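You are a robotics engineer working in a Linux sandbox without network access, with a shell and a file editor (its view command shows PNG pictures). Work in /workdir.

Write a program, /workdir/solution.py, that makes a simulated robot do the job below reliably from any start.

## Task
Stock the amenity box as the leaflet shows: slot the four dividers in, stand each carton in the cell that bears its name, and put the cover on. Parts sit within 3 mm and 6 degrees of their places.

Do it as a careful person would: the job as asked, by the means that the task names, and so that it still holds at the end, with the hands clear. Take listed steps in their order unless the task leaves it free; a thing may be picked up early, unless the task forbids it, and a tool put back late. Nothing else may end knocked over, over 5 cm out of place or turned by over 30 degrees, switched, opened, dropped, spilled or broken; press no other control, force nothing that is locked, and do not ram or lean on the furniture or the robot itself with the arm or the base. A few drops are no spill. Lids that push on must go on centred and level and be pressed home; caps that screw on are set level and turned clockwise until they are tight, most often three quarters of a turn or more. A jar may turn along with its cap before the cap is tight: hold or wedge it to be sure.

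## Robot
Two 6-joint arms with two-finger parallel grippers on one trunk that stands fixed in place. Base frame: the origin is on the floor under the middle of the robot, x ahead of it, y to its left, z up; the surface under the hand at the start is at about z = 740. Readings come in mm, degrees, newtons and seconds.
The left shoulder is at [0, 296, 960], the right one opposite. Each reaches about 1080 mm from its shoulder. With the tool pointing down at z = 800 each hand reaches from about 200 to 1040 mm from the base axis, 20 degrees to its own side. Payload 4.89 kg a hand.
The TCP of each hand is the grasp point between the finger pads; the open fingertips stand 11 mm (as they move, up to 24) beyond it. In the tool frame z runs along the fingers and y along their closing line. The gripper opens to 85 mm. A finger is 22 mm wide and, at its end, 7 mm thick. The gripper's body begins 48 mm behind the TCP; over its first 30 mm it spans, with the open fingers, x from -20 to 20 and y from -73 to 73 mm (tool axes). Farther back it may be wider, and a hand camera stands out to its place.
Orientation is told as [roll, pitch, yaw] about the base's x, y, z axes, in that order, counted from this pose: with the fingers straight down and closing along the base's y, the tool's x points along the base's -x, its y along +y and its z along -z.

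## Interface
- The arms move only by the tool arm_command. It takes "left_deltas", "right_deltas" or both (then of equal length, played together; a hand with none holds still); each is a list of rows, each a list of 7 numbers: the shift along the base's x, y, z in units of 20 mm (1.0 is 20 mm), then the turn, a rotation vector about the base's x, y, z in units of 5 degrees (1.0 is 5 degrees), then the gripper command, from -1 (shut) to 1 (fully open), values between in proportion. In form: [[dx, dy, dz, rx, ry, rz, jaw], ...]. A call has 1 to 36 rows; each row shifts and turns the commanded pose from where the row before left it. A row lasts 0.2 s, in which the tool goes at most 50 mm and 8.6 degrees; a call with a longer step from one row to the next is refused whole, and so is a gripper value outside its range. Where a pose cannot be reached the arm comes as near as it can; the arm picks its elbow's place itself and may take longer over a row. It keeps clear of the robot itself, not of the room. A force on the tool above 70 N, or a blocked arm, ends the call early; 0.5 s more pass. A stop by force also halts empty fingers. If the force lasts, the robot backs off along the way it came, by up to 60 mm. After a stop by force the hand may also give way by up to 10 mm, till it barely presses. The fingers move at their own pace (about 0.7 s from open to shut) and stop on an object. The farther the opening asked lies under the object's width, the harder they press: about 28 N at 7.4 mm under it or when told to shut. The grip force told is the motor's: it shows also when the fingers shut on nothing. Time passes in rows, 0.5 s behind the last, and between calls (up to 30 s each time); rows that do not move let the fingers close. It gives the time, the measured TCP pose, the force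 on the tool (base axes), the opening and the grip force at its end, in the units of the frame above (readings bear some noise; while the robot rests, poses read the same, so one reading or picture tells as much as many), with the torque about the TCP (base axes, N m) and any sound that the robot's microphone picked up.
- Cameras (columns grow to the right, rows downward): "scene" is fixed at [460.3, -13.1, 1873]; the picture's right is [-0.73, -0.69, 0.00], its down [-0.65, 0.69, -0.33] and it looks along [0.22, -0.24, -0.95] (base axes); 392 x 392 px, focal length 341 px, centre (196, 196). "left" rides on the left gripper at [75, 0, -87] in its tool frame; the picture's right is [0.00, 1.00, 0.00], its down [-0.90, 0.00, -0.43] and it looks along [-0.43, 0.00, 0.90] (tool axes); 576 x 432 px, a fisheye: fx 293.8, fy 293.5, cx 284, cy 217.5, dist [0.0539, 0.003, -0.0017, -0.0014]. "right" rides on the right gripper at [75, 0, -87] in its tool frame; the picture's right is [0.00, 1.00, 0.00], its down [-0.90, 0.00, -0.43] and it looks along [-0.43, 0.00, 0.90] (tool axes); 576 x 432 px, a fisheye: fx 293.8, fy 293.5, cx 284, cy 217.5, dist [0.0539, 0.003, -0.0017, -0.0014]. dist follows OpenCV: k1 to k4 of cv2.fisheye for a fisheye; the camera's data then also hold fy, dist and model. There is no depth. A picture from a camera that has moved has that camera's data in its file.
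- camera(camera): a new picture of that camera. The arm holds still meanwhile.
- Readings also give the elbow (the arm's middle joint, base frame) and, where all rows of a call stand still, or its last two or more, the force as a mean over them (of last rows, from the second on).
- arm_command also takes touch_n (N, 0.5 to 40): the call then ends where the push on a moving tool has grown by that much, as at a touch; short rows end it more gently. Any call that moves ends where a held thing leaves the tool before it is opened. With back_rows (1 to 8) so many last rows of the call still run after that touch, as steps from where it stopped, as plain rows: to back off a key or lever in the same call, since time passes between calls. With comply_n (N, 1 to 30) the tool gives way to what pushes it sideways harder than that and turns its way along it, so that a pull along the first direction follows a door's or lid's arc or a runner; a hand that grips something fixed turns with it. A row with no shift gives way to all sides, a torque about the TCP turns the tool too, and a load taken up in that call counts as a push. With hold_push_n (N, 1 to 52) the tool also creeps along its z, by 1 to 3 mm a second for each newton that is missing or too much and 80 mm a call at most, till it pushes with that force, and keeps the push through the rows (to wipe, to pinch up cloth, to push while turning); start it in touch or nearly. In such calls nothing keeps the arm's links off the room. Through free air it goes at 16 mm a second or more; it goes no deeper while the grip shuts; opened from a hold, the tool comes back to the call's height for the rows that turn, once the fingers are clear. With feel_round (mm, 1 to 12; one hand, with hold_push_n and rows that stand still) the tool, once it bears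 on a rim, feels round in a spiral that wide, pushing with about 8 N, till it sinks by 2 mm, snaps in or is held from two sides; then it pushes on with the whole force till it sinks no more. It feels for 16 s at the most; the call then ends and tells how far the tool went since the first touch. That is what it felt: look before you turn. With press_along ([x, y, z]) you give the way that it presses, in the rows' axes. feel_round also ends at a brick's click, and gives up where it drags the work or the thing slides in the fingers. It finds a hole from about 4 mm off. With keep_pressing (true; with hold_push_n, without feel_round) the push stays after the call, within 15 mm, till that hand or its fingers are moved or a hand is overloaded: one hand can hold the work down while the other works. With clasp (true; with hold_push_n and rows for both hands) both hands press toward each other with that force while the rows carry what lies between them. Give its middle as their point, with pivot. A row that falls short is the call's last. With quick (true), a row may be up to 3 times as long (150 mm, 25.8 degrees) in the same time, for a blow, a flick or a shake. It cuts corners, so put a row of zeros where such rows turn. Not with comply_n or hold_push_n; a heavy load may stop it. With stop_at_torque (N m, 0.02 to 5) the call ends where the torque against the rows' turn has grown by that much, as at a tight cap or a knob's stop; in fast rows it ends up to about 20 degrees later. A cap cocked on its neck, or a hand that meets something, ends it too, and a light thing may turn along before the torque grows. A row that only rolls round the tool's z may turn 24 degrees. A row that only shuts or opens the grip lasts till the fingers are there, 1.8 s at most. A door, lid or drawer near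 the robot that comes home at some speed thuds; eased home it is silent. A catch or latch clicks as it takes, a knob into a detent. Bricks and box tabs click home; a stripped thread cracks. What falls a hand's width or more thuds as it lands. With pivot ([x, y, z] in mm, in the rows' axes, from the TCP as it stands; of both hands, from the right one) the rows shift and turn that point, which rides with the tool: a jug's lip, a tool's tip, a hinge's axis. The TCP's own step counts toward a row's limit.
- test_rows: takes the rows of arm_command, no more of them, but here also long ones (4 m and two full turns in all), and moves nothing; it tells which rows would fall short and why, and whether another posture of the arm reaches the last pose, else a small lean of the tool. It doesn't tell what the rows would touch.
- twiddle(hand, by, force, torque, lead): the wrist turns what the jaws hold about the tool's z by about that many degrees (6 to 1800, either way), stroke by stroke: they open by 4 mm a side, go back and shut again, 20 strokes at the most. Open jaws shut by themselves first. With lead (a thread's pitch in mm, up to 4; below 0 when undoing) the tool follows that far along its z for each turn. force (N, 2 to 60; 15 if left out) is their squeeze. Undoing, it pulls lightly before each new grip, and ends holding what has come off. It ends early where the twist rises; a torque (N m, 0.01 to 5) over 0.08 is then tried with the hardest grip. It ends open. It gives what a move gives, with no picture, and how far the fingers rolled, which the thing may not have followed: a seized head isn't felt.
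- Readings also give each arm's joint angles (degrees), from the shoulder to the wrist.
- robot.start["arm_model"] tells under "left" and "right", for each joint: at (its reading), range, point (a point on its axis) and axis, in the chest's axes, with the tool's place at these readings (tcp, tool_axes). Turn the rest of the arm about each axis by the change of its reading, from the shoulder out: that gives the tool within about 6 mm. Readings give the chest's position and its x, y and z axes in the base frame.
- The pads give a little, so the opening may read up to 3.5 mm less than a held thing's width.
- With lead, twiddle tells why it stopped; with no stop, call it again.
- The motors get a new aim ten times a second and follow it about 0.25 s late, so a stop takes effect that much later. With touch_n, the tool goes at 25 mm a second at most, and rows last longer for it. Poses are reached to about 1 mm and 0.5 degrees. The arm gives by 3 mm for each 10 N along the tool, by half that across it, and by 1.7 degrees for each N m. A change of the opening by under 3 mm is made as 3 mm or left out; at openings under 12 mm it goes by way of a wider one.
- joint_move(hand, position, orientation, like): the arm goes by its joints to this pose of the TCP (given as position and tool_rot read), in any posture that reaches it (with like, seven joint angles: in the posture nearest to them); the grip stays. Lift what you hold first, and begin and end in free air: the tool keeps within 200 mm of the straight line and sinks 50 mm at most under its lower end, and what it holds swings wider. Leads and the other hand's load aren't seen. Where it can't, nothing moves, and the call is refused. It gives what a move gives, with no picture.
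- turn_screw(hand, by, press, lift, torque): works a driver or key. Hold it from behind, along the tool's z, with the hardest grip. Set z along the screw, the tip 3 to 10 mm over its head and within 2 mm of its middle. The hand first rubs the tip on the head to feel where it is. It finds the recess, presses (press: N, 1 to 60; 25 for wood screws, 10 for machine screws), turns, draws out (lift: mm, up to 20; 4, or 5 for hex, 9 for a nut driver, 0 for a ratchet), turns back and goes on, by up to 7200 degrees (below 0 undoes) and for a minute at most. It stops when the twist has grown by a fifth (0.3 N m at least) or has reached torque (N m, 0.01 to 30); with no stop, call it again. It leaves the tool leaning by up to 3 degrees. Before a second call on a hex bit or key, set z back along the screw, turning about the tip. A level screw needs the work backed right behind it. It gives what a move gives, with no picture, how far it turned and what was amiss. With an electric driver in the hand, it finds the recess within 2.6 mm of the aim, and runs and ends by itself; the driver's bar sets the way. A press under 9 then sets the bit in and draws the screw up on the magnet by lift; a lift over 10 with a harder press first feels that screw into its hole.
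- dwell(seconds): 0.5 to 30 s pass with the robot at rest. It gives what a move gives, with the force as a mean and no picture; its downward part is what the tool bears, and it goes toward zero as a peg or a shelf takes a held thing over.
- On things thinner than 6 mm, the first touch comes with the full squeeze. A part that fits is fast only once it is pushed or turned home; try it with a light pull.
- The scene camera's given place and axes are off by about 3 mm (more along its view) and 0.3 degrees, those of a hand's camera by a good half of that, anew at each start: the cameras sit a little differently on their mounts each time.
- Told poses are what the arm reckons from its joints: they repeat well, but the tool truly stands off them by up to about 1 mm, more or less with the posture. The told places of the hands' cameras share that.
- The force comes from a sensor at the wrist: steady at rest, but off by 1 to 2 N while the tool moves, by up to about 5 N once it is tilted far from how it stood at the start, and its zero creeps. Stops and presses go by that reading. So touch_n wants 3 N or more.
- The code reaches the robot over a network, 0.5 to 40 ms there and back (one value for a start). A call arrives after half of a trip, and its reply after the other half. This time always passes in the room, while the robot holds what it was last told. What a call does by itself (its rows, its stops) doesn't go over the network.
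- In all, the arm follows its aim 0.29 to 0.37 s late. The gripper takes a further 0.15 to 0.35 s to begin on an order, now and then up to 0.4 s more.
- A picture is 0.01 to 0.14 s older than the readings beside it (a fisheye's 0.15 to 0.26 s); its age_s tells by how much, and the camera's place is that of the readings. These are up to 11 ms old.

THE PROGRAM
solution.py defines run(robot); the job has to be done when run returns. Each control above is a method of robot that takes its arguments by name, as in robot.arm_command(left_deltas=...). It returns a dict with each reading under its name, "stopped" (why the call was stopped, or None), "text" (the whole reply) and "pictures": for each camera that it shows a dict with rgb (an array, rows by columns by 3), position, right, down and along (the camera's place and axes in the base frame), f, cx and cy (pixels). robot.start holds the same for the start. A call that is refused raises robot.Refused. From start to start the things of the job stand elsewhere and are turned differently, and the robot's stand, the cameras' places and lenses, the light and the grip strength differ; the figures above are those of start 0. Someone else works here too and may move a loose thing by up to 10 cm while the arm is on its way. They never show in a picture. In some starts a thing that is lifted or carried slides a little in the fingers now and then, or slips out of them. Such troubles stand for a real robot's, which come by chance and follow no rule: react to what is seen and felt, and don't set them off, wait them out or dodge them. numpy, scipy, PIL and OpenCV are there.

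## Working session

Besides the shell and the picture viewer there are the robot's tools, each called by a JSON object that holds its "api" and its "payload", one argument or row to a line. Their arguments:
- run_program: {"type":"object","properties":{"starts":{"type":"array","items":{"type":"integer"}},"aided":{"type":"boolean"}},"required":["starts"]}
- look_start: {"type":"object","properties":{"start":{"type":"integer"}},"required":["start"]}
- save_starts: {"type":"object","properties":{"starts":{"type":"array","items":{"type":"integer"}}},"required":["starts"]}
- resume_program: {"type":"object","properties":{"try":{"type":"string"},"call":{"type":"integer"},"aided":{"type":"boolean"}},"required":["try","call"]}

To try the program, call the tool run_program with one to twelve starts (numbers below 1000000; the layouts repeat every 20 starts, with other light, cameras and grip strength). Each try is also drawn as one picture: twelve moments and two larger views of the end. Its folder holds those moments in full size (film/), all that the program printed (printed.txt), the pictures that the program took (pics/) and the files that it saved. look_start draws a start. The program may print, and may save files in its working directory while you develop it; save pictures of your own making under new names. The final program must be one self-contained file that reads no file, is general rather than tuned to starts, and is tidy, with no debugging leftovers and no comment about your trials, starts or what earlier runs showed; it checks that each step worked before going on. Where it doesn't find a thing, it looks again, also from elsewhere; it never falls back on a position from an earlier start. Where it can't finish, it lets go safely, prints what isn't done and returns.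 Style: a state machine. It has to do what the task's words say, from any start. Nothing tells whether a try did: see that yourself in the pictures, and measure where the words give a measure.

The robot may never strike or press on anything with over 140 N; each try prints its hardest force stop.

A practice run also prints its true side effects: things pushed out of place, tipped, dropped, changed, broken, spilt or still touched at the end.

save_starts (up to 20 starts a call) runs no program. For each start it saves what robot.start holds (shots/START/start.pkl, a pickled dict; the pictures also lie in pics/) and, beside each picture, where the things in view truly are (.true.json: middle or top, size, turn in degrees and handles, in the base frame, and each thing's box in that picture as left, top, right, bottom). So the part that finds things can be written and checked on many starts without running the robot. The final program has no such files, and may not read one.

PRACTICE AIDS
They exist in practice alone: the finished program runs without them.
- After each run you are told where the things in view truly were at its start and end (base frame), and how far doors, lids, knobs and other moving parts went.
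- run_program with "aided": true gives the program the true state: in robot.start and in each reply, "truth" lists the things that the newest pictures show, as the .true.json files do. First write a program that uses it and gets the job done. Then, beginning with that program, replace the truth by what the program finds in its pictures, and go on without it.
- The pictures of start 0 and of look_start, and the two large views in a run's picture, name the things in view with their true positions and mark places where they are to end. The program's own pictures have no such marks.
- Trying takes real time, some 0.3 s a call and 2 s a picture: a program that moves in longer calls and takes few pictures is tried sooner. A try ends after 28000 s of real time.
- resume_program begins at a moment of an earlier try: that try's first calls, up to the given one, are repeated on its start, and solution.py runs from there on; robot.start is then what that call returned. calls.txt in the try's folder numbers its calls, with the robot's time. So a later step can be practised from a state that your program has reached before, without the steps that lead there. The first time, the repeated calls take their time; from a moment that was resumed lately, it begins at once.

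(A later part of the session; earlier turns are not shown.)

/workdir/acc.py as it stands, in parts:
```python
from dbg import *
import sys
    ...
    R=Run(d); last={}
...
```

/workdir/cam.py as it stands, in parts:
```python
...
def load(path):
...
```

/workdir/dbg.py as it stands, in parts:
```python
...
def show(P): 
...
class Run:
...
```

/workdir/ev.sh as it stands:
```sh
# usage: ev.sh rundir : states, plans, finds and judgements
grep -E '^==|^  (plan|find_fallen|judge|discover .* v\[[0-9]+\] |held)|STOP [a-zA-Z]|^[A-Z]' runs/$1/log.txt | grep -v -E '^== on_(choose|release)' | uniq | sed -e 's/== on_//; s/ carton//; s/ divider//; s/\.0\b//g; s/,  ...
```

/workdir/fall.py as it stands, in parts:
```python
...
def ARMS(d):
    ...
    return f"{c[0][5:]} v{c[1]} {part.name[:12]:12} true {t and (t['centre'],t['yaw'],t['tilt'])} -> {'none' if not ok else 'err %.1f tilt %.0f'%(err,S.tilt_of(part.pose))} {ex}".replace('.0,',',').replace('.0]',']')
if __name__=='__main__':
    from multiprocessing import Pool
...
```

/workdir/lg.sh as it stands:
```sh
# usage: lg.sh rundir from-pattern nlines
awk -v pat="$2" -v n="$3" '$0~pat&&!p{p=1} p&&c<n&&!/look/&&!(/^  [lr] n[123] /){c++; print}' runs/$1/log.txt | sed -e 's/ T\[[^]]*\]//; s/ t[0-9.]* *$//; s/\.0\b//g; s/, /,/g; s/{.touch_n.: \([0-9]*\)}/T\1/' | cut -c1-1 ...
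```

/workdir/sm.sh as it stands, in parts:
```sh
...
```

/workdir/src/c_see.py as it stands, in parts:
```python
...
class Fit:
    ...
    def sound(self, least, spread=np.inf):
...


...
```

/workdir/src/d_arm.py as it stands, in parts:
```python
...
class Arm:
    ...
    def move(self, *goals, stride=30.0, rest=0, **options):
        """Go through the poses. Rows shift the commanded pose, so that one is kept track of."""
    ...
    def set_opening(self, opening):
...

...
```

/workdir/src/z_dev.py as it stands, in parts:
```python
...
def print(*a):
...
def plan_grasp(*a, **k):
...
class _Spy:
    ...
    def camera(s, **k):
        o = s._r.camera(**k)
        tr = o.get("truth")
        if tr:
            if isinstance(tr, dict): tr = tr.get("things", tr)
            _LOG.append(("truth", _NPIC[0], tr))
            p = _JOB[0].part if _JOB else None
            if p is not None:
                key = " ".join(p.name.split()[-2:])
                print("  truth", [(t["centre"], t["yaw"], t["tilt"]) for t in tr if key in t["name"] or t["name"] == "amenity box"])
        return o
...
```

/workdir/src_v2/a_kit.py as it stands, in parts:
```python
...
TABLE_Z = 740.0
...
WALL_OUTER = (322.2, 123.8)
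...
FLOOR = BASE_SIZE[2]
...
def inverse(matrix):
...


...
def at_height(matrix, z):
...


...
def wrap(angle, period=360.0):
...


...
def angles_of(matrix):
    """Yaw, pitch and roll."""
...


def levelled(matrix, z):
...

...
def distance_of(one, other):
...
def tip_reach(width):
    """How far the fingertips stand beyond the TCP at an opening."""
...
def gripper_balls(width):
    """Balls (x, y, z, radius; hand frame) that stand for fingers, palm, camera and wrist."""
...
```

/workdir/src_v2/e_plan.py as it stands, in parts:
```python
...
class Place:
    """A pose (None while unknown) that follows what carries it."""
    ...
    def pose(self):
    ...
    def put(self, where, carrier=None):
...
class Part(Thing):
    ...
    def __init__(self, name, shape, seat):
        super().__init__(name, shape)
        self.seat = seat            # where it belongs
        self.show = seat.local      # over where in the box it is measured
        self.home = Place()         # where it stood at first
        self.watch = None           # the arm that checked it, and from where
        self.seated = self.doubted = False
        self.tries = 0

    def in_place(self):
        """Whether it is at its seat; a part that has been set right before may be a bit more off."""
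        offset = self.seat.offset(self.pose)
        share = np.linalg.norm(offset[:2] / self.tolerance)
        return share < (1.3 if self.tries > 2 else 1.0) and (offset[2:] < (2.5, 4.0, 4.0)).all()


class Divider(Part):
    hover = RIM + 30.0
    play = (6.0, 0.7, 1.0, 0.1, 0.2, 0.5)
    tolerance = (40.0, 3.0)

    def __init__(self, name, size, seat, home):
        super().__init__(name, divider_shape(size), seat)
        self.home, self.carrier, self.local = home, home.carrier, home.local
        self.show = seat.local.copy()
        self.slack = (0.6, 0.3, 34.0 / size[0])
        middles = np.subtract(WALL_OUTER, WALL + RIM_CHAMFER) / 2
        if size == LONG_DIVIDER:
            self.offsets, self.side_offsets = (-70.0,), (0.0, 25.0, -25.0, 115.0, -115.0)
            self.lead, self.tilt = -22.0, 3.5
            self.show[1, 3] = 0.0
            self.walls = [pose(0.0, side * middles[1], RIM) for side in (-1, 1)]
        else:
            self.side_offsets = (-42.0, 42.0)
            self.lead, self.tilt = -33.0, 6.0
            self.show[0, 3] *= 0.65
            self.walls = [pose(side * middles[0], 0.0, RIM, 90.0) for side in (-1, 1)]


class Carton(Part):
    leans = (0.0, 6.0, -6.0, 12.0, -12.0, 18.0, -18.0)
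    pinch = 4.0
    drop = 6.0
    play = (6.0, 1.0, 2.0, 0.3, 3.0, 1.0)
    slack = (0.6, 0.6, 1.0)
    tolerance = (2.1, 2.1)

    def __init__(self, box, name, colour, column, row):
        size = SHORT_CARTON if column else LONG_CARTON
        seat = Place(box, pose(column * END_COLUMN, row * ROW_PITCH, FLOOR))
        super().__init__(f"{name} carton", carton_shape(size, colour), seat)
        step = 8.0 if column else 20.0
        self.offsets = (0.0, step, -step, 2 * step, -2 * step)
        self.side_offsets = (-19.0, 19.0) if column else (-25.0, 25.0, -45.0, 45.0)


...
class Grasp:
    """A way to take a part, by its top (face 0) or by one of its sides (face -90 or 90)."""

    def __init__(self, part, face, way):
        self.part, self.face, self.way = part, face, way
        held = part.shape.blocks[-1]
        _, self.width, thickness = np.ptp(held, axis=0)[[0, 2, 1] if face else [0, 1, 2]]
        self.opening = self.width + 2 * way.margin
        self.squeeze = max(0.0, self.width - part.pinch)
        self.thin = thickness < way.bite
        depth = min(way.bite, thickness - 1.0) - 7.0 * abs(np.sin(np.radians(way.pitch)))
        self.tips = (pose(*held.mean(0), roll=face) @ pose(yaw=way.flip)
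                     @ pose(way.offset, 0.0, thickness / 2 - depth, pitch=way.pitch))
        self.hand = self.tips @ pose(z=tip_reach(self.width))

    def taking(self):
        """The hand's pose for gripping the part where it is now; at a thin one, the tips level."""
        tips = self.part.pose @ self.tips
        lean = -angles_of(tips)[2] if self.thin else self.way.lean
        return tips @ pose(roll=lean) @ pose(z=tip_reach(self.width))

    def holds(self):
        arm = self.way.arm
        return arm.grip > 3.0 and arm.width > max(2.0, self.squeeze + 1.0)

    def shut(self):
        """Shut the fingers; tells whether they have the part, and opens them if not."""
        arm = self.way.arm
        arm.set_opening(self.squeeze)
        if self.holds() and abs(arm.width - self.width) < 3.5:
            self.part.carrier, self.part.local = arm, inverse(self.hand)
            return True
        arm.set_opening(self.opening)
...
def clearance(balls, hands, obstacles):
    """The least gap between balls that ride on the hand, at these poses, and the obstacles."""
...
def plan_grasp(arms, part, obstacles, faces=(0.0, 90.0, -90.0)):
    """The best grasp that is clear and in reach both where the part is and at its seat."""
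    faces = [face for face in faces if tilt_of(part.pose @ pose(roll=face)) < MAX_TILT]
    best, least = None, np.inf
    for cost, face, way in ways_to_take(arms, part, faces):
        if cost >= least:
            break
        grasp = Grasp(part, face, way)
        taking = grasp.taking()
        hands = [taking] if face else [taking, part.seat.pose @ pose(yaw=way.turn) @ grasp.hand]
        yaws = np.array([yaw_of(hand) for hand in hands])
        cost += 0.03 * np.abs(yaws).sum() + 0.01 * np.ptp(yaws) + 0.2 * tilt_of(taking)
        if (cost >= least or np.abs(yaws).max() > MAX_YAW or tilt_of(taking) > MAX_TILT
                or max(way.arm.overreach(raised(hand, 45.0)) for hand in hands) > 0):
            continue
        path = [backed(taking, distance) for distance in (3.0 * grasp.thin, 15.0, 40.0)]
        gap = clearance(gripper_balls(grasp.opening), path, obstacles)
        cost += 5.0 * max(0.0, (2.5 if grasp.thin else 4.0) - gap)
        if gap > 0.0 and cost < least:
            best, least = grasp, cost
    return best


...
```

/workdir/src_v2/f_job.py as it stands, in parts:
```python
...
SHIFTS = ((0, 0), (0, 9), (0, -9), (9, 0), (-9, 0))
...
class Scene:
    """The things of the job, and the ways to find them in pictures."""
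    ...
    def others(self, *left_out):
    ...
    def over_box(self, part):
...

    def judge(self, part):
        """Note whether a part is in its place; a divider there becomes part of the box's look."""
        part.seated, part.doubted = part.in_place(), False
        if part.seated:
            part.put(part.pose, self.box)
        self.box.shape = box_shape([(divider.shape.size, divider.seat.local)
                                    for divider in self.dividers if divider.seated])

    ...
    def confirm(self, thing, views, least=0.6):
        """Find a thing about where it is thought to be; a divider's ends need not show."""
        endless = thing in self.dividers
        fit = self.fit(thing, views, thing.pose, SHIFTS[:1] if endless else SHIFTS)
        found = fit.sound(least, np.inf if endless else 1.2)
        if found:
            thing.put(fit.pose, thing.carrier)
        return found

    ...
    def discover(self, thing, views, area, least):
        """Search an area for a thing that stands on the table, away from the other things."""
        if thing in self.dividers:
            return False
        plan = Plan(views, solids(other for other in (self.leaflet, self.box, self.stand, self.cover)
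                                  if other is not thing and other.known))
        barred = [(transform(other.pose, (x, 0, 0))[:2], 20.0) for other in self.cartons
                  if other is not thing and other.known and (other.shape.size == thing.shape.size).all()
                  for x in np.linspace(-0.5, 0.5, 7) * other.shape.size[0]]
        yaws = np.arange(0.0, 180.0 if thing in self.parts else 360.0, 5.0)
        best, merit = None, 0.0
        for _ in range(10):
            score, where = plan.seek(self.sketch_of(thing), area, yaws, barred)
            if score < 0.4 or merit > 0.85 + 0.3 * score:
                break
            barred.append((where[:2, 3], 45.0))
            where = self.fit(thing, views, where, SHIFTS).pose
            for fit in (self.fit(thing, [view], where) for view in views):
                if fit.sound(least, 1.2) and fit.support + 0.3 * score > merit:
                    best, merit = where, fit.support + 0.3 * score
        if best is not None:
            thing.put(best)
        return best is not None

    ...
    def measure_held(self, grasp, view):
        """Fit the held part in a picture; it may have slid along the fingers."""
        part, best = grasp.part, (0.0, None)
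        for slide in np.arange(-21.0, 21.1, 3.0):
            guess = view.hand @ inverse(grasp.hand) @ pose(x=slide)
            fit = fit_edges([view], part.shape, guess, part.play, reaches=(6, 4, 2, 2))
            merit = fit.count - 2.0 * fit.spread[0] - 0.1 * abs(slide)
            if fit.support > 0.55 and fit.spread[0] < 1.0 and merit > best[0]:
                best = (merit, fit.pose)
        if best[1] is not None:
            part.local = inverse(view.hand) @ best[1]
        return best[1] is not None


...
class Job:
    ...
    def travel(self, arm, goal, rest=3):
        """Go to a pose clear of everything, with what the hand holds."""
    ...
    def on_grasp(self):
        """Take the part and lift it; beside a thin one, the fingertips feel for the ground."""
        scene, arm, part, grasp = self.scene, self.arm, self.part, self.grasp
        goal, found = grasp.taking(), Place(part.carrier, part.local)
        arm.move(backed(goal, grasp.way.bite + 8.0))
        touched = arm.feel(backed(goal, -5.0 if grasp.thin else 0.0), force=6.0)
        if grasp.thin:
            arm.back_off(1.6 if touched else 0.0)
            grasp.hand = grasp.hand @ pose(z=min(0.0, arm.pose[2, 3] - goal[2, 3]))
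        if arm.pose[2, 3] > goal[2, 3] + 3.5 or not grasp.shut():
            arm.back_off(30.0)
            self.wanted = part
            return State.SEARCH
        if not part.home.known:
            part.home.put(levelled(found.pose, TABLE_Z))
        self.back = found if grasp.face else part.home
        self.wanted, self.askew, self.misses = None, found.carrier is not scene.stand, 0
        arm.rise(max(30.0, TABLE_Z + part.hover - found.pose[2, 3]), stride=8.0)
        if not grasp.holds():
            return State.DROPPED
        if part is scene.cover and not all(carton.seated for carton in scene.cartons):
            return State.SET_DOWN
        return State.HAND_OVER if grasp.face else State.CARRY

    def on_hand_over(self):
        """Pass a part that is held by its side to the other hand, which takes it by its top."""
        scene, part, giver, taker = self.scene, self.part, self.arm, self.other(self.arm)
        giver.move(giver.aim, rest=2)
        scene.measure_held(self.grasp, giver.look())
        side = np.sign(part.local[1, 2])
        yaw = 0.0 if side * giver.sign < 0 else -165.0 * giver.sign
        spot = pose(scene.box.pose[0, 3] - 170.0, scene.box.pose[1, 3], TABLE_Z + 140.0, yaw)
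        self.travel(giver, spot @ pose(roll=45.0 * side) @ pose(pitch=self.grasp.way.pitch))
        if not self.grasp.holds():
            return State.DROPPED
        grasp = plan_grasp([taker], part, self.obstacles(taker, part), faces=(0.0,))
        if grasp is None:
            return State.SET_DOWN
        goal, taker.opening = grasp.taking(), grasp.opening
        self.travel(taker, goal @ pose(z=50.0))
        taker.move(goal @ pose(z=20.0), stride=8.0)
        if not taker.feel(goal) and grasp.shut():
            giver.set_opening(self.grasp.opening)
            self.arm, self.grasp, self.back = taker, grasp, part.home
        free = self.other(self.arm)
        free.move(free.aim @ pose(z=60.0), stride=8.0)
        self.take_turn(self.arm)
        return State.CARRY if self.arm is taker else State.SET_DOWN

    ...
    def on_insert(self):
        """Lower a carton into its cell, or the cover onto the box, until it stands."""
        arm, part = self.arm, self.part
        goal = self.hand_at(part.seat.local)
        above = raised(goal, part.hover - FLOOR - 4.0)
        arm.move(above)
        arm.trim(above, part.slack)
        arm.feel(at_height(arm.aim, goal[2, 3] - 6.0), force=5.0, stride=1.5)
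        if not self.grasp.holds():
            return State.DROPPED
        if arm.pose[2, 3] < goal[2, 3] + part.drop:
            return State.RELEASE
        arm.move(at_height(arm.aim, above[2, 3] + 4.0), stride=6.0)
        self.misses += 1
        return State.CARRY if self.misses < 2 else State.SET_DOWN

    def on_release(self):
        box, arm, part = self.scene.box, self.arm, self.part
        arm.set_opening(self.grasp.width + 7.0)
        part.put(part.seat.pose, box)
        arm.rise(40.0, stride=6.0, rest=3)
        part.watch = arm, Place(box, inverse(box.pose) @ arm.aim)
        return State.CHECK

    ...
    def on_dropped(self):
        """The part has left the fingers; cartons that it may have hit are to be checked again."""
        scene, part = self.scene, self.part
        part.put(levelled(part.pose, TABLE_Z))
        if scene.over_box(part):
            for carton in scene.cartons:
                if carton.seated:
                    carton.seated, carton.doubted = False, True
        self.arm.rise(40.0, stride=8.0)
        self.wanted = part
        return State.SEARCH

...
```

```bash
cd /workdir; cat > ed.py <<'E'
def sub(f,a,b):
    f='/workdir/src/'+f if '/' not in f else f
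    s=open(f).read(); assert s.count(a)==1,(f,a,s.count(a)); open(f,'w').write(s.replace(a,b))
E
python3 - <<'E'
from ed import sub
sub('e_plan.py','''    """A way to take a part, by its top (face 0) or by one of its sides (face -90 or 90)."""

    def __init__(self, part, face, way):
        self.part, self.face, self.way = part, face, way
        held = part.shape.blocks[-1]
        _, self.width, thickness = np.ptp(held, axis=0)[[0, 2, 1] if face else [0, 1, 2]]
        self.opening = self.width + 2 * way.margin
        self.squeeze = max(0.0, self.width - part.pinch)
        self.thin = thickness < way.bite
        depth = min(way.bite, thickness - 1.0) - 7.0 * abs(np.sin(np.radians(way.pitch)))
        self.tips = (pose(*held.mean(0), roll=face) @ pose(yaw=way.flip)
                     @ pose(way.offset, 0.0, thickness / 2 - depth, pitch=way.pitch))
        self.hand = self.tips @ pose(z=tip_reach(self.width))

    def taking(self):
        """The hand's pose for gripping the part where it is now; at a thin one, the tips level."""
        tips = self.part.pose @ self.tips
        lean = -angles_of(tips)[2] if self.thin else self.way.lean
        return tips @ pose(roll=lean) @ pose(z=tip_reach(self.width))
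''','''    """A way to take a part, by its top (face 0) or by one of its sides (face -90 or 90).

    At a thin part the fingertips are set level. The pads keep a part at the lean it is taken with.
    """

    def __init__(self, part, face, way):
        self.part, self.face, self.way = part, face, way
        held = part.shape.blocks[-1]
        _, width, thickness = np.ptp(held, axis=0)[[0, 2, 1] if face else [0, 1, 2]]
        depth = min(way.bite, thickness - 1.0) - 7.0 * abs(np.sin(np.radians(way.pitch)))
        tips = (pose(*held.mean(0), roll=face) @ pose(yaw=way.flip)
                @ pose(way.offset, 0.0, thickness / 2 - depth, pitch=way.pitch))
        self.thin = thickness < way.bite
        self.lean = -angles_of(part.pose @ tips)[2] if self.thin else way.lean
        self.width = np.abs(pose(roll=self.lean)[1, 1:3]) @ (width, depth)
        self.opening = self.width + 2 * way.margin
        self.squeeze = max(0.0, self.width - part.pinch)
        self.loose = max(12.0, self.width + 5.0)
        self.hand = tips @ pose(roll=self.lean) @ pose(z=tip_reach(self.width))

    def taking(self):
        """The hand's pose for gripping the part where it is now."""
        return self.part.pose @ self.hand
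''')
sub('e_plan.py','''        if gap > 0.0 and cost < least:
            best, least = grasp, cost
''','''        if gap > 0.0 and cost < least and (
                face or clearance(gripper_balls(grasp.loose), hands[1:], obstacles) > 0.5):
            best, least = grasp, cost
''')
sub('e_plan.py','''        self.tries = 0

    def in_place(self):
        """Whether it is at its seat; a part that has been set right before may be a bit more off."""
        offset = self.seat.offset(self.pose)
        share = np.linalg.norm(offset[:2] / self.tolerance)
        return share < (1.3 if self.tries > 2 else 1.0) and (offset[2:] < (2.5, 4.0, 4.0)).all()
''','''        self.tries = self.placings = 0

    def in_place(self):
        """Whether it is at its seat; each time it has been set right, a little more will do."""
        offset = self.seat.offset(self.pose)
        share = np.linalg.norm(offset[:2] / self.tolerance)
        return (share < np.interp(self.placings, (1, 4), (0.65, 1.0))
                and (offset[2:] < (2.5, 4.0, 4.0)).all())
''')
sub('e_plan.py','''    slack = (0.6, 0.6, 1.0)
    tolerance = (2.1, 2.1)
''','''    slack = (0.5, 0.6, 1.0)
''')
sub('e_plan.py','''    tolerance = (40.0, 3.0)''','''    tolerance = (60.0, 4.0)''')
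sub('f_job.py','''        """Find a thing about where it is thought to be; a divider's ends need not show."""
        endless = thing in self.dividers
        fit = self.fit(thing, views, thing.pose, SHIFTS[:1] if endless else SHIFTS)
        found = fit.sound(least, np.inf if endless else 1.2)
        if found:
''','''        """Find a thing about where it is thought to be; if it has not moved, part of it will do."""
        fit = self.fit(thing, views, thing.pose)
        if thing in self.dividers:
            found = fit.sound(least)
        elif not (found := fit.sound(0.85) and distance_of(fit.pose, thing.pose) < 2.0):
            fit = self.fit(thing, views, thing.pose, SHIFTS)
            found = fit.sound(least, 1.2)
        if found:
''')
sub('f_job.py','''    def judge(self, part):''','''    def grounded(self, where):
        """A part's pose on the table or, within the walls of the box, on its floor."""
        inside = self.box.known and (
            2 * np.abs(inverse(self.box.pose) @ where)[:2, 3] < WALL_OUTER).all()
        return at_height(where, TABLE_Z + FLOOR * inside)

    def doubt_cartons(self):
        """The cartons in the box may have been hit: they are to be checked again."""
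        for carton in self.cartons:
            if carton.seated:
                carton.seated, carton.doubted = False, True

    def judge(self, part):''')
sub('f_job.py','''            where = self.fit(thing, views, where, SHIFTS).pose
''','''            where = self.grounded(where) if thing in self.parts else where
            where = self.fit(thing, views, where, SHIFTS).pose
''')
sub('f_job.py','''        part, best = grasp.part, (0.0, None)
''','''        part, best = grasp.part, (0.0, None)
        play = np.maximum(part.play, (0.0, 0.0, 0.0, abs(grasp.lean) / 4, 0.0, 0.0))
''')
sub('f_job.py','guess, part.play, reaches','guess, play, reaches')
sub('f_job.py','''        self.travel(giver, spot @ pose(roll=45.0 * side) @ pose(pitch=self.grasp.way.pitch))
''','''        half = self.grasp.lean / 2
        self.travel(giver, spot @ pose(roll=45.0 * side - half) @ pose(pitch=self.grasp.way.pitch)
                    @ pose(roll=2 * half))
''')
sub('f_job.py','''        arm.set_opening(self.grasp.width + 7.0)
        part.put(part.seat.pose, box)
''','''        arm.set_opening(self.grasp.loose)
        part.put(part.seat.pose, box)
        part.placings += 1
''')
sub('f_job.py','''        """The part has left the fingers; cartons that it may have hit are to be checked again."""
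        scene, part = self.scene, self.part
        part.put(levelled(part.pose, TABLE_Z))
        if scene.over_box(part):
            for carton in scene.cartons:
                if carton.seated:
                    carton.seated, carton.doubted = False, True
''','''        """The part has left the fingers, and has to be found again."""
        scene, part = self.scene, self.part
        part.put(levelled(part.pose, TABLE_Z))
        if scene.over_box(part):
            scene.doubt_cartons()
''')
sub('f_job.py','''        goal, found = grasp.taking(), Place(part.carrier, part.local)
''','''        goal, found = grasp.taking(), Place(part.carrier, part.local)
        if scene.over_box(part):
            scene.doubt_cartons()
''')
sub('f_job.py','''        arm.move(at_height(arm.aim, above[2, 3] + 4.0), stride=6.0)
''','''        arm.move(at_height(arm.aim, above[2, 3] + 4.0), stride=6.0)
        self.scene.doubt_cartons()
''')
E
sh build.sh dev; sh ev.sh 021_start1 | sed -n '90,125p'
```

```text
grasp second short -> CARRY
== test_drop second short share 0.7 roll 0 -> DROPPED
dropped second short -> SEARCH
  discover second short v[49] False 
  find_fallen second short v[49,50,51,52] True 783.9 365.3 756.4 6.9 0.2 91.2
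  judge second short False [5.6,187.4,8.9,20.2,91.2] at 785.2 354.4 756.1 6.9 0.2 91.2
search second short -> CHOOSE
  plan (-90,'left',42,0,0,10,7,0,0)
approach second short -> GRASP
grasp second short -> HAND_OVER
  held True at 787.1 355.3 797 6.8 0.1 89.9 d [0.9,-1.8,0,0,-0,0]
  plan (0,'right',0,0,0,10,7,0,180)
hand_over second short -> CARRY
  held False at 695.8 162.6 810.6 -13.2 0.3 -0.1 d [0,0,0,0,0,0]
carry second short -> REGRIP
regrip second short -> CARRY
  held False at 694.8 162.7 810.6 -12.9 -0.2 -0.1 d [0,0,0,0,0,0]
carry second short -> REGRIP
regrip second short -> CARRY
  held False at 694.9 162.9 810.3 -13 0.1 -0.1 d [0,0,0,0,0,0]
carry second short -> REGRIP
regrip second short -> CARRY
  held False at 695.5 162.5 810.6 -13.1 -0.3 -0.1 d [0,0,0,0,0,0]
carry second short -> REGRIP
regrip second short -> CARRY
  held False at 694.7 161.8 810.7 -12.9 -0.3 -0.2 d [0,0,0,0,0,0]
carry second short -> REGRIP
regrip second short -> SET_DOWN
set_down second short -> CHOOSE
  plan (0,'left',0,0,0,10,7,0,180)
approach second short -> GRASP
grasp second short -> SEARCH
  discover second short v[63] False 
  find_fallen second short v[63,64,65,66] True 679.4 296.1 757.7 176.5 -0.4 -137.8
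  judge second short False [79.9,96.3,10.2,9.7,137.8] at 678.9 288.7 749.6 176.5 -0.4 -137.8
search second short -> CHOOSE
```

```bash
cd /workdir; cat > t25.py <<'E'
# offline: plans for all parts from the true layouts
from fall import *
def truth(k):
    T={}
    for f in glob.glob(f'shots/{k}/pics/*.true.json'):
        j=json.load(open(f))
        for t in (j['things'] if isinstance(j,dict) else j): T[t['name'],tuple(t['centre'])]=t
    return list(T.values())
def scene(k):
    T=truth(k);Z=S.Scene();get=lambda n:[t for t in T if n in t['name']]
    P=lambda t,d=0:S.pose(*t['centre'][:2],740,t['yaw']+d)
    b=get('amenity box')[0];Z.box.put(S.pose(*b['centre'][:2],740,-90+S.wrap(b['yaw']+90,180)))
    Z.stand.put(P(get('stand')[0],90));Z.cover.put(P(get('cover')[0],90))
    for c in Z.cartons:
        t=get(c.name)[0];T.remove(t);c.put(P(t))
    return Z
def job(k):
    Z=scene(k);arms=ARMS(f'start{k}');o=[]
    for p in Z.parts:
        A=arms if p.pose[1,3]>60 else arms[::-1]
        g=S.plan_grasp(A,p,Z.others(p))
        if g is None: o.append(p.name[:8]+':NONE')
        elif g.way.lean or g.way.bite<10 or (g.way.margin<7) or abs(g.way.pitch)>8 or g.way.arm is not A[0]: o.append(f'{p.name[:12]}:{g.way.arm.side[0]}'+','.join('%g'%v for v in g.way[1:6]))
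        p.put(p.seat.pose);Z.judge(p)
    return f'{k} '+' '.join(o)
if __name__=='__main__':
    from multiprocessing import Pool
    for r in Pool(2).imap(job,range(20)): print(r,flush=True)
E
time python3 t25.py
```

```text
0 
1 shoe sponge :r0,-16,0,10,7
2 shower cap c:r0,-8,6,6,7
3 
4 shoe sponge :l8,0,0,10,7 cotton buds :r0,0,6,6,7
5 shoe sponge :r-8,-16,0,10,7
6 shoe sponge :l0,0,0,10,7
7 
8 
9 
10 
11 
12 dental kit c:r-20,0,-12,6,7
13 
14 
15 
16 shoe sponge :l0,0,0,10,7
17 
18 second short:l0,-16,0,10,7
19 
real	0m5.238s
user	0m9.477s
sys	0m0.183s
```

{"api": "run_program", "payload": {
  "starts": [22,24,32,38,30,33],
  "aided": true
}}

```text
start 22: the program ran to its end; ended at 764 s after 389 calls; force stops 0; side effects: none; picture: runs/024_start22/film.png
truly, at the start (base frame, mm): amenity box middle [780.0, -91.0, 755.0], turned -91.0 degrees; long divider middle [714.0, 292.0, 756.0], turned 14.0 degrees; short divider middle [734.0, 210.0, 756.0], turned 14.0 degrees; long divider middle [724.0, 251.0, 756.0], turned 14.0 degrees; short divider middle [744.0, 169.0, 756.0], turned 14.0 degrees; shower cap carton middle [997.0, -355.0, 757.0], turned -77.0 degrees; cotton buds carton middle [534.0, -423.0, 757.0], turned -30.0 degrees; shoe sponge carton middle [643.0, -520.0, 757.0], turned -75.0 degrees; dental kit carton middle [722.0, -368.0, 757.0], turned -81.0 degrees; dental kit carton middle [890.0, -431.0, 757.0], turned -99.0 degrees; comb carton middle [816.0, -385.0, 757.0], turned -90.0 degrees; sewing kit carton middle [605.0, -445.0, 757.0], turned 95.0 degrees; ear plugs carton middle [556.0, -316.0, 757.0], turned 176.0 degrees; hand cream carton middle [726.0, -539.0, 757.0], turned -173.0 degrees;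 bamboo cover middle [614.0, -99.0, 771.0], turned -91.0 degrees; divider stand middle [729.0, 230.0, 746.0], turned -76.0 degrees
truly, at the end (base frame, mm): amenity box middle [776.0, -85.0, 755.0], turned -90.0 degrees; long divider middle [758.0, -85.0, 758.0], turned -90.0 degrees; short divider middle [776.0, -172.0, 758.0], turned 0.0 degrees; long divider middle [794.0, -85.0, 758.0], turned -90.0 degrees; short divider middle [776.0, 2.0, 758.0], turned 0.0 degrees; dental kit carton middle [776.0, -85.0, 764.0], turned -90.0 degrees; dental kit carton middle [740.0, -85.0, 764.0], turned -90.0 degrees; comb carton middle [813.0, -84.0, 764.0], turned -90.0 degrees; bamboo cover middle [776.0, -85.0, 778.0], turned -90.0 degrees
The box is stocked and covered.

start 24: the program ran to its end; ended at 626 s after 304 calls; force stops 0; side effects: none; picture: runs/024_start24/film.png
truly, at the start (base frame, mm): amenity box middle [794.0, -4.0, 755.0], turned -91.0 degrees; long divider middle [675.0, 353.0, 756.0], turned 23.0 degrees; short divider middle [707.0, 275.0, 756.0], turned 23.0 degrees; long divider middle [691.0, 314.0, 756.0], turned 23.0 degrees; short divider middle [723.0, 237.0, 756.0], turned 23.0 degrees; shower cap carton middle [608.0, -255.0, 757.0], turned 82.0 degrees; cotton buds carton middle [966.0, -247.0, 757.0], turned -87.0 degrees; shoe sponge carton middle [674.0, -255.0, 757.0], turned -90.0 degrees; dental kit carton middle [949.0, -394.0, 757.0], turned -59.0 degrees; dental kit carton middle [851.0, -409.0, 757.0], turned 100.0 degrees; comb carton middle [910.0, -83.0, 757.0], turned 92.0 degrees; sewing kit carton middle [642.0, -360.0, 757.0], turned 144.0 degrees; ear plugs carton middle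 [753.0, -411.0, 757.0], turned 113.0 degrees; hand cream carton middle [667.0, -547.0, 757.0], turned -141.0 degrees; bamboo cover middle [602.0, 1.0, 771.0], turned -94.0 degrees; divider stand middle [699.0, 295.0, 746.0], turned -67.0 degrees
truly, at the end (base frame, mm): amenity box middle [793.0, -5.0, 755.0], turned -91.0 degrees; long divider middle [774.0, -4.0, 758.0], turned 89.0 degrees; short divider middle [791.0, -91.0, 758.0], turned -1.0 degrees; long divider middle [812.0, -5.0, 758.0], turned 89.0 degrees; short divider middle [795.0, 82.0, 758.0], turned -1.0 degrees; shower cap carton middle [759.0, 117.0, 764.0], turned 89.0 degrees; cotton buds carton middle [794.0, 115.0, 764.0], turned -91.0 degrees; shoe sponge carton middle [832.0, 114.0, 764.0], turned -91.0 degrees; dental kit carton middle [755.0, -4.0, 764.0], turned -91.0 degrees; dental kit carton middle [793.0, -6.0, 764.0], turned 89.0 degrees; comb carton middle [829.0, -6.0, 764.0], turned 89.0 degrees; bamboo cover middle [791.0, -5.0, 778.0], turned -91.0 degrees; divider stand middle [699.0, 295.0, 746.0], turned -67.0 degrees
The box is stocked and covered.

start 32: the program ran to its end; ended at 574 s after 286 calls; force stops 0; side effects: none; picture: runs/024_start32/film.png
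truly, at the start (base frame, mm): amenity box middle [773.0, -7.0, 755.0], turned -89.0 degrees; long divider middle [752.0, 387.0, 756.0], turned 7.0 degrees; short divider middle [763.0, 304.0, 756.0], turned 7.0 degrees; long divider middle [758.0, 346.0, 756.0], turned 7.0 degrees; short divider middle [768.0, 262.0, 756.0], turned 7.0 degrees; shower cap carton middle [647.0, -521.0, 757.0], turned -34.0 degrees; cotton buds carton middle [893.0, -143.0, 757.0], turned 114.0 degrees; shoe sponge carton middle [648.0, -376.0, 757.0], turned -75.0 degrees; dental kit carton middle [732.0, -291.0, 757.0], turned -89.0 degrees; dental kit carton middle [1018.0, -324.0, 757.0], turned -114.0 degrees; comb carton middle [844.0, -331.0, 757.0], turned -100.0 degrees; sewing kit carton middle [776.0, -462.0, 757.0], turned -19.0 degrees; ear plugs carton middle [919.0, -287.0, 757.0], turned 89.0 degrees; hand cream carton middle [597.0, -277.0, 757.0], turned -158.0 degrees; bamboo cover middle [597.0, -2.0, 771.0], turned -88.0 degrees; divider stand middle [760.0, 325.0, 746.0], turned -83.0 degrees
truly, at the end (base frame, mm): amenity box middle [771.0, -9.0, 755.0], turned -89.0 degrees; long divider middle [753.0, -9.0, 758.0], turned 91.0 degrees; short divider middle [773.0, -95.0, 758.0], turned 2.0 degrees; long divider middle [790.0, -8.0, 758.0], turned 91.0 degrees; short divider middle [769.0, 78.0, 758.0], turned 1.0 degrees; shoe sponge carton middle [804.0, 112.0, 764.0], turned -88.0 degrees; dental kit carton middle [772.0, -9.0, 764.0], turned -88.0 degrees; dental kit carton middle [735.0, -10.0, 764.0], turned -88.0 degrees; comb carton middle [808.0, -8.0, 764.0], turned -89.0 degrees; sewing kit carton middle [736.0, -129.0, 764.0], turned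 -89.0 degrees; ear plugs carton middle [774.0, -129.0, 764.0], turned 91.0 degrees; hand cream carton middle [811.0, -128.0, 764.0], turned -89.0 degrees; bamboo cover middle [771.0, -9.0, 778.0], turned -89.0 degrees
The box is stocked and covered.

start 38: the program ran to its end; ended at 716 s after 353 calls; force stops 0; side effects: none; picture: runs/024_start38/film.png
truly, at the start (base frame, mm): amenity box middle [769.0, -112.0, 755.0], turned -89.0 degrees; long divider middle [760.0, 277.0, 756.0], turned -18.0 degrees; short divider middle [734.0, 197.0, 756.0], turned -18.0 degrees; long divider middle [747.0, 237.0, 756.0], turned -18.0 degrees; short divider middle [721.0, 157.0, 756.0], turned -18.0 degrees; shower cap carton middle [607.0, -383.0, 757.0], turned -107.0 degrees; cotton buds carton middle [543.0, -446.0, 757.0], turned -122.0 degrees; shoe sponge carton middle [779.0, -592.0, 757.0], turned -56.0 degrees; dental kit carton middle [710.0, -412.0, 757.0], turned -120.0 degrees; dental kit carton middle [907.0, -472.0, 757.0], turned 41.0 degrees; comb carton middle [793.0, -427.0, 757.0], turned -87.0 degrees; sewing kit carton middle [587.0, -536.0, 757.0], turned -164.0 degrees; ear plugs carton middle [901.0, -113.0, 757.0], turned 28.0 degrees; hand cream carton middle [635.0, -622.0, 757.0], turned 132.0 degrees; bamboo cover middle [597.0, -91.0, 771.0], turned -92.0 degrees; divider stand middle [740.0, 217.0, 746.0], turned -108.0 degrees
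truly, at the end (base frame, mm): amenity box middle [766.0, -111.0, 755.0], turned -89.0 degrees; long divider middle [748.0, -112.0, 758.0], turned -89.0 degrees; short divider middle [767.0, -198.0, 758.0], turned 1.0 degrees; long divider middle [785.0, -111.0, 758.0], turned -89.0 degrees; short divider middle [765.0, -25.0, 758.0], turned 0.0 degrees; shower cap carton middle [727.0, 9.0, 764.0], turned -89.0 degrees; shoe sponge carton middle [801.0, 10.0, 764.0], turned -89.0 degrees; dental kit carton middle [766.0, -111.0, 764.0], turned -89.0 degrees; dental kit carton middle [729.0, -111.0, 764.0], turned 91.0 degrees; comb carton middle [804.0, -110.0, 764.0], turned -89.0 degrees; ear plugs carton middle [766.0, -231.0, 764.0], turned 91.0 degrees; bamboo cover middle [766.0, -110.0, 778.0], turned -89.0 degrees
The box is stocked and covered.

start 30: the program ran to its end; ended at 518 s after 256 calls; force stops 0; side effects: none; picture: runs/024_start30/film.png
truly, at the start (base frame, mm): amenity box middle [695.0, 51.0, 755.0], turned -85.0 degrees; long divider middle [585.0, 442.0, 756.0], turned -28.0 degrees; short divider middle [545.0, 368.0, 756.0], turned -28.0 degrees; long divider middle [565.0, 405.0, 756.0], turned -28.0 degrees; short divider middle [525.0, 331.0, 756.0], turned -28.0 degrees; shower cap carton middle [554.0, -102.0, 757.0], turned -81.0 degrees; cotton buds carton middle [443.0, -172.0, 757.0], turned 167.0 degrees; shoe sponge carton middle [467.0, -476.0, 757.0], turned -156.0 degrees; dental kit carton middle [872.0, -232.0, 757.0], turned -138.0 degrees; dental kit carton middle [770.0, -222.0, 757.0], turned -89.0 degrees; comb carton middle [464.0, -240.0, 757.0], turned 18.0 degrees; sewing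 kit carton middle [572.0, -327.0, 757.0], turned -117.0 degrees; ear plugs carton middle [606.0, -171.0, 757.0], turned 20.0 degrees; hand cream carton middle [388.0, -326.0, 757.0], turned -142.0 degrees; bamboo cover middle [450.0, 39.0, 771.0], turned -92.0 degrees; divider stand middle [555.0, 386.0, 746.0], turned -118.0 degrees
truly, at the end (base frame, mm): amenity box middle [693.0, 53.0, 755.0], turned -85.0 degrees; long divider middle [675.0, 51.0, 758.0], turned -85.0 degrees; short divider middle [702.0, -33.0, 758.0], turned 6.0 degrees; long divider middle [712.0, 55.0, 758.0], turned -85.0 degrees; short divider middle [685.0, 139.0, 758.0], turned 5.0 degrees; shower cap carton middle [645.0, 169.0, 764.0], turned -84.0 degrees; dental kit carton middle [693.0, 53.0, 764.0], turned -84.0 degrees; dental kit carton middle [656.0, 49.0, 764.0], turned -85.0 degrees; comb carton middle [730.0, 57.0, 764.0], turned -84.0 degrees; ear plugs carton middle [705.0, -67.0, 764.0], turned -85.0 degrees; bamboo cover middle [693.0, 54.0, 778.0], turned -85.0 degrees; divider stand middle [554.0, 384.0, 746.0], turned -118.0 degrees
The box is stocked and covered.

start 33: the program ran to its end; ended at 505 s after 261 calls; force stops 0; side effects: none; picture: runs/024_start33/film.png
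truly, at the start (base frame, mm): amenity box middle [706.0, -46.0, 755.0], turned -92.0 degrees; long divider middle [732.0, 300.0, 756.0], turned -2.0 degrees; short divider middle [729.0, 216.0, 756.0], turned -2.0 degrees; long divider middle [731.0, 258.0, 756.0], turned -2.0 degrees; short divider middle [728.0, 174.0, 756.0], turned -2.0 degrees; shower cap carton middle [545.0, -489.0, 757.0], turned -109.0 degrees; cotton buds carton middle [427.0, -289.0, 757.0], turned -52.0 degrees; shoe sponge carton middle [841.0, -201.0, 757.0], turned 66.0 degrees; dental kit carton middle [612.0, -344.0, 757.0], turned -87.0 degrees; dental kit carton middle [892.0, -328.0, 757.0], turned -28.0 degrees; comb carton middle [751.0, -389.0, 757.0], turned -67.0 degrees; sewing kit carton middle [496.0, -240.0, 757.0], turned 173.0 degrees; ear plugs carton middle [612.0, -514.0, 757.0], turned -2.0 degrees; hand cream carton middle [477.0, -368.0, 757.0], turned -146.0 degrees; bamboo cover middle [503.0, -22.0, 771.0], turned -93.0 degrees; divider stand middle [730.0, 237.0, 746.0], turned -92.0 degrees
truly, at the end (base frame, mm): amenity box middle [704.0, -49.0, 755.0], turned -92.0 degrees; long divider middle [686.0, -48.0, 758.0], turned 88.0 degrees; short divider middle [701.0, -135.0, 758.0], turned -2.0 degrees; long divider middle [723.0, -49.0, 758.0], turned 88.0 degrees; short divider middle [708.0, 38.0, 758.0], turned -3.0 degrees; dental kit carton middle [704.0, -49.0, 764.0], turned -92.0 degrees; dental kit carton middle [667.0, -46.0, 764.0], turned -92.0 degrees; comb carton middle [740.0, -50.0, 764.0], turned -92.0 degrees; sewing kit carton middle [663.0, -168.0, 764.0], turned -92.0 degrees; bamboo cover middle [704.0, -48.0, 778.0], turned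 -92.0 degrees
The box is stocked and covered.
```

```bash
cd /workdir; sh sm.sh 023; python3 acc.py 023; cat > jd.sh <<'E'
for d in runs/$1*; do grep judge $d/log.txt | grep -v divider | sed -e 's/.*\(True\|False\) \[\([^,]*\), \([^,]*\),.*/\2,\3/' | tr '\n' ' '; echo; done
E
sh jd.sh 023
```

```text
023* t:  
tail: cannot open 'runs/023*/calls.txt' for reading: No such file or directory
grep: runs/023*/log.txt: No such file or directory
grep: runs/023*/log.txt: No such file or directory
grep: runs/023*/log.txt: No such file or directory
```

```bash
cd /workdir; sh sm.sh 024; python3 acc.py 024; sh jd.sh 024
```

```text
024_start22 t764.0:  slot 2long>REGRIP; slot 1short>REGRIP x2; grasp cover>DROPPED; dropped cover>SEARCH; search cover>CHOOSE; grasp cover>SET_DOWN; set_down cover>CHOOSE; grasp cover>DROPPED; dropped cover>SEARCH; search cover>CHOOSE; choose cover>FINISH; 
024_start24 t626.3:  choose cover>FINISH; 
024_start30 t517.6:  choose cover>FINISH; 
024_start32 t573.6:  grasp shoe sponge>DROPPED; dropped shoe sponge>SEARCH; search shoe sponge>CHOOSE; approach shoe sponge>SEARCH; search shoe sponge>CHOOSE; grasp cover>DROPPED; dropped cover>SEARCH; search cover>CHOOSE; choose cover>FINISH; 
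024_start33 t504.6:  approach 2long>SEARCH; search 2long>CHOOSE; choose cover>FINISH; 
024_start38 t715.8:  slot 2short>REGRIP x2; insert comb>CARRY; insert comb>SET_DOWN; set_down comb>CHOOSE; choose cover>FINISH; 
024_start22 -0.3,0.0,1 0.7,-1.0,1 -0.3,-1.0,1 0.0,1.0,0 0.0,0.0,0 -1.0,0.0,0 -0.7,0.0,0 0.3,0.0,0 -0.7,0.0,0
024_start24 -0.7,0.9,0 0.7,-1.1,0 1.0,-0.1,0 -0.3,-1.0,0 1.0,0.0,0 0.4,-1.0,0 -1.0,0.1,-1 -0.6,-1.9,0 -0.3,-0.9,0
024_start30 1.0,-0.7,1 -0.1,-3.5,0 0.3,-1.4,0 0.8,-0.2,0 0.0,0.0,1 -0.8,0.2,1 -0.3,1.4,0 -0.1,1.5,0 0.0,0.6,0
024_start32 0.0,-0.9,0 0.6,-1.9,0 0.3,-1.9,1 0.4,1.0,1 0.0,1.0,1 -0.4,0.0,0 -1.3,-0.1,0 -0.7,0.9,0 -1.0,0.9,0
024_start33 -1.1,0.7,0 -1.3,-2.3,0 -0.7,-0.2,0 -1.7,-0.1,0 0.0,0.0,0 -0.3,-1.0,0 -0.3,0.2,0 -0.6,-1.8,0 -0.9,-0.8,-1
024_start38 0.0,0.1,0 1.7,1.1,0 0.3,0.1,0 -0.6,0.0,0 -0.0,-0.0,0 -0.3,1.0,0 -0.3,-1.1,0 -0.7,-2.1,0 0.9,-1.1,0
0.7,0.5 0.3,0.3 0.5,0.0 0.5,0.0 0.3,0.3 0.3,0.8 0.1,0.3 0.3,0.4 1.2,0.1 156.9,9.3 0.5,0.4 0.0,0.2 0.4,0.0 0.7,0.0 0.2,0.3 0.6,0.8 0.0,0.2 0.1,0.6 1.2,0.1 178.7,9.9 0.8,0.4 0.2,0.3 0.4,0.0 0.6,0.1 0.2,0.3 0.7,0.8 0.2,0.1 0.1,0.5 1.2,0.1 0.5,0.2 
1.5,0.1 0.4,0.1 0.6,0.5 0.3,0.1 0.9,0.5 0.1,0.6 2.4,0.2 0.6,0.1 1.4,0.1 0.3,1.1 0.7,0.5 0.2,0.1 0.9,0.4 0.1,0.7 0.9,0.2 0.9,0.0 1.2,0.2 
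1.2,0.1 1.1,0.5 0.2,0.0 0.3,0.1 0.2,0.2 0.3,0.4 1.7,0.4 0.2,0.4 1.6,0.3 0.8,0.2 
485.9,171.1 416.5,127.1 0.8,0.2 0.0,0.2 0.6,0.5 0.3,0.4 0.8,0.9 0.6,1.2 1.2,0.5 1.2,0.5 0.9,0.7 173.9,12.6 0.0,0.0 
1.0,0.3 1.2,0.1 0.7,0.5 0.5,0.2 0.7,0.2 0.4,0.6 0.9,0.1 0.6,0.4 1.1,0.0 0.2,0.2 
0.4,0.1 0.3,0.3 0.8,0.5 0.3,0.3 0.2,2.5 0.3,0.5 0.3,0.2 0.7,0.6 0.7,0.7 0.1,0.3 0.4,0.3 0.1,0.3 0.9,0.5 1.9,0.1 0.1,0.7 
```

```bash
cd /workdir; cat > t26.py <<'E'
from dbg import *
import sys
R=Run(sys.argv[1]);l=None
for n in sorted(R.truth):
    t=[(*t['centre'],t['yaw'],t['tilt']) for t in R.truth[n] if any(k in t['name'] for k in sys.argv[2:])]
    if t and t!=l: print(n,str(t).replace('.0','').replace(', ',','));l=t
E
python3 t26.py 024_start30 cotton amenity | tail -12; sh lg.sh 024_start30 "on_grasp cotton" 16;  sh lg.sh 024_start30 "on_grasp shower" 16
```

```text
0 [(695,51,755,-85,0),(443,-172,757,167,0)]
7 [(695,53,755,-84,0),(443,-172,757,167,0)]
11 [(695,54,755,-84,0),(443,-172,757,167,0)]
15 [(694,54,755,-84,0),(443,-172,757,167,0)]
19 [(693,53,755,-85,0),(443,-172,757,167,0)]
26 [(693,53,755,-85,0),(681,171,807,96,0)]
27 [(693,53,755,-85,0),(681,173,764,96,0)]
31 [(693,53,755,-85,0),(679,173,764,95,0)]
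== on_grasp cotton buds carton -> CARRY
  r n19  -> 680.5 172.2 837.5 -84.4 -0.1 0.3 F[-0.2,-0.5,1] w21.6 g11.3
  truth [([693,53,755],-85,0),([681,171,807],96,0)]
  held True at 680.8 170.4 805.7 95.7 0 -0.3 d [-1.7,0,-0.9,0,-0.1,0.1]
  fit#185 v[26] 335 wood sup 0.88 n287 at 692.5 52.1 739.2 -84.6 0 0 d [0.2,-0.3,-0.8,0,0,-0.1] sx 0.10
== on_carry cotton buds carton -> INSERT
  r n30 T5 -> 680.7 174.3 794.5 -84.4 -0.1 0.3 F[0.3,-0.4,1.1] w21.6 g11.3 t246.6 STOP
== on_insert cotton buds carton -> RELEASE
  r n4  -> 680.6 174.3 794.5 -84.4 -0.1 0.3 F[0.2,-0.7,0.8] w27.2 g0.1
  r n10  -> 680.7 174.1 834.3 -84.4 -0.1 0.3 F[-0.8,0.1,-0.5] w27.2 g0.1
== on_release cotton buds carton -> CHECK
  truth [([693,53,755],-85,0),([681,173,764],96,0)]
  fit#188 v[27] 335 wood sup 0.90 n350 at 692.6 52 738.9 -84.6 0.1 0 d [0.1,0.1,-1.1,0,0.1,-0] sx 0.10
  fit#189 v[27] 55 pink sup 0.79 n54 at 680.6 173.2 747.9 -84.3 0 -0 d [-1.1,-0.5,0.4,-0,0,0.3] sx 0.31
  fit#190 v[27] 55 pink sup 0.79 n54 at 680.6 173.2 747.9 -84.3 0 -0 d [-1.1,-0.5,0.4,-0,0,0.3] sx 0.31
  fit#191 v[27] 55 pink sup 0.11 n4 at 690.1 174 747.5 -84.7 -0 -0 d [-1,0,-0,-0,-0,-0.1] sx 0.42
== on_grasp shower cap carton -> CARRY
  r n13  -> 643.8 168.7 837.8 -84.4 0 0.3 F[-0.4,-0.4,0.7] w21.6 g11
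  truth [([693,53,755],-85,0),([644,169,807],-84,0)]
  held True at 643.8 168.6 805.2 95.7 -0.4 -0.2 d [0.1,0.2,-1.6,0.1,-0.4,0.1]
  fit#218 v[30] 335 wood sup 0.85 n227 at 692.5 51.8 738.4 -84.6 -0 0 d [0.2,-0.1,-1.6,0,-0,-0.1] sx 0.11
  fit#219 v[30] 335 wood sup 0.85 n227 at 692.5 51.8 738.4 -84.6 -0 0 d [0.2,-0.1,-1.6,0,-0,-0.1] sx 0.11
  fit#220 v[30] 335 wood sup 0.23 n56 at 700.7 52.8 740 -84.4 0 0 d [-0,-0.8,-0,0,0,0.2] sx 0.15
  fit#221 v[30] 335 wood sup 0.28 n65 at 684.8 51.2 739 -84.6 0 -0 d [0,1.2,-1,-0,0,-0] sx 0.16
  fit#222 v[30] 335 wood sup 0.85 n228 at 692.6 51.8 738.4 -84.6 -0 0 d [-8.8,-0.1,-1.6,0,-0,-0] sx 0.11
  fit#223 v[30] 335 wood sup 0.54 n150 at 691.9 58.2 738.7 -84.7 -0.1 0 d [2.8,-0.1,-1.3,0,-0.1,-0.1] sx 0.22
== on_carry shower cap carton -> INSERT
  r n30 T5 -> 644.8 168.4 796.1 -84.4 -0.6 0.1 F[0.1,-0.5,1.5] w21.6 g11 t276.4 STOP
== on_insert shower cap carton -> RELEASE
  r n4  -> 644.8 168.4 796.1 -84.4 -0.6 0.1 F[-0.5,-0.3,1] w27.2 g0
  r n10  -> 644.9 168.4 836.1 -84.4 -0.6 0.1 F[-0.7,0,0.4] w27.2 g0
== on_release shower cap carton -> CHECK
```

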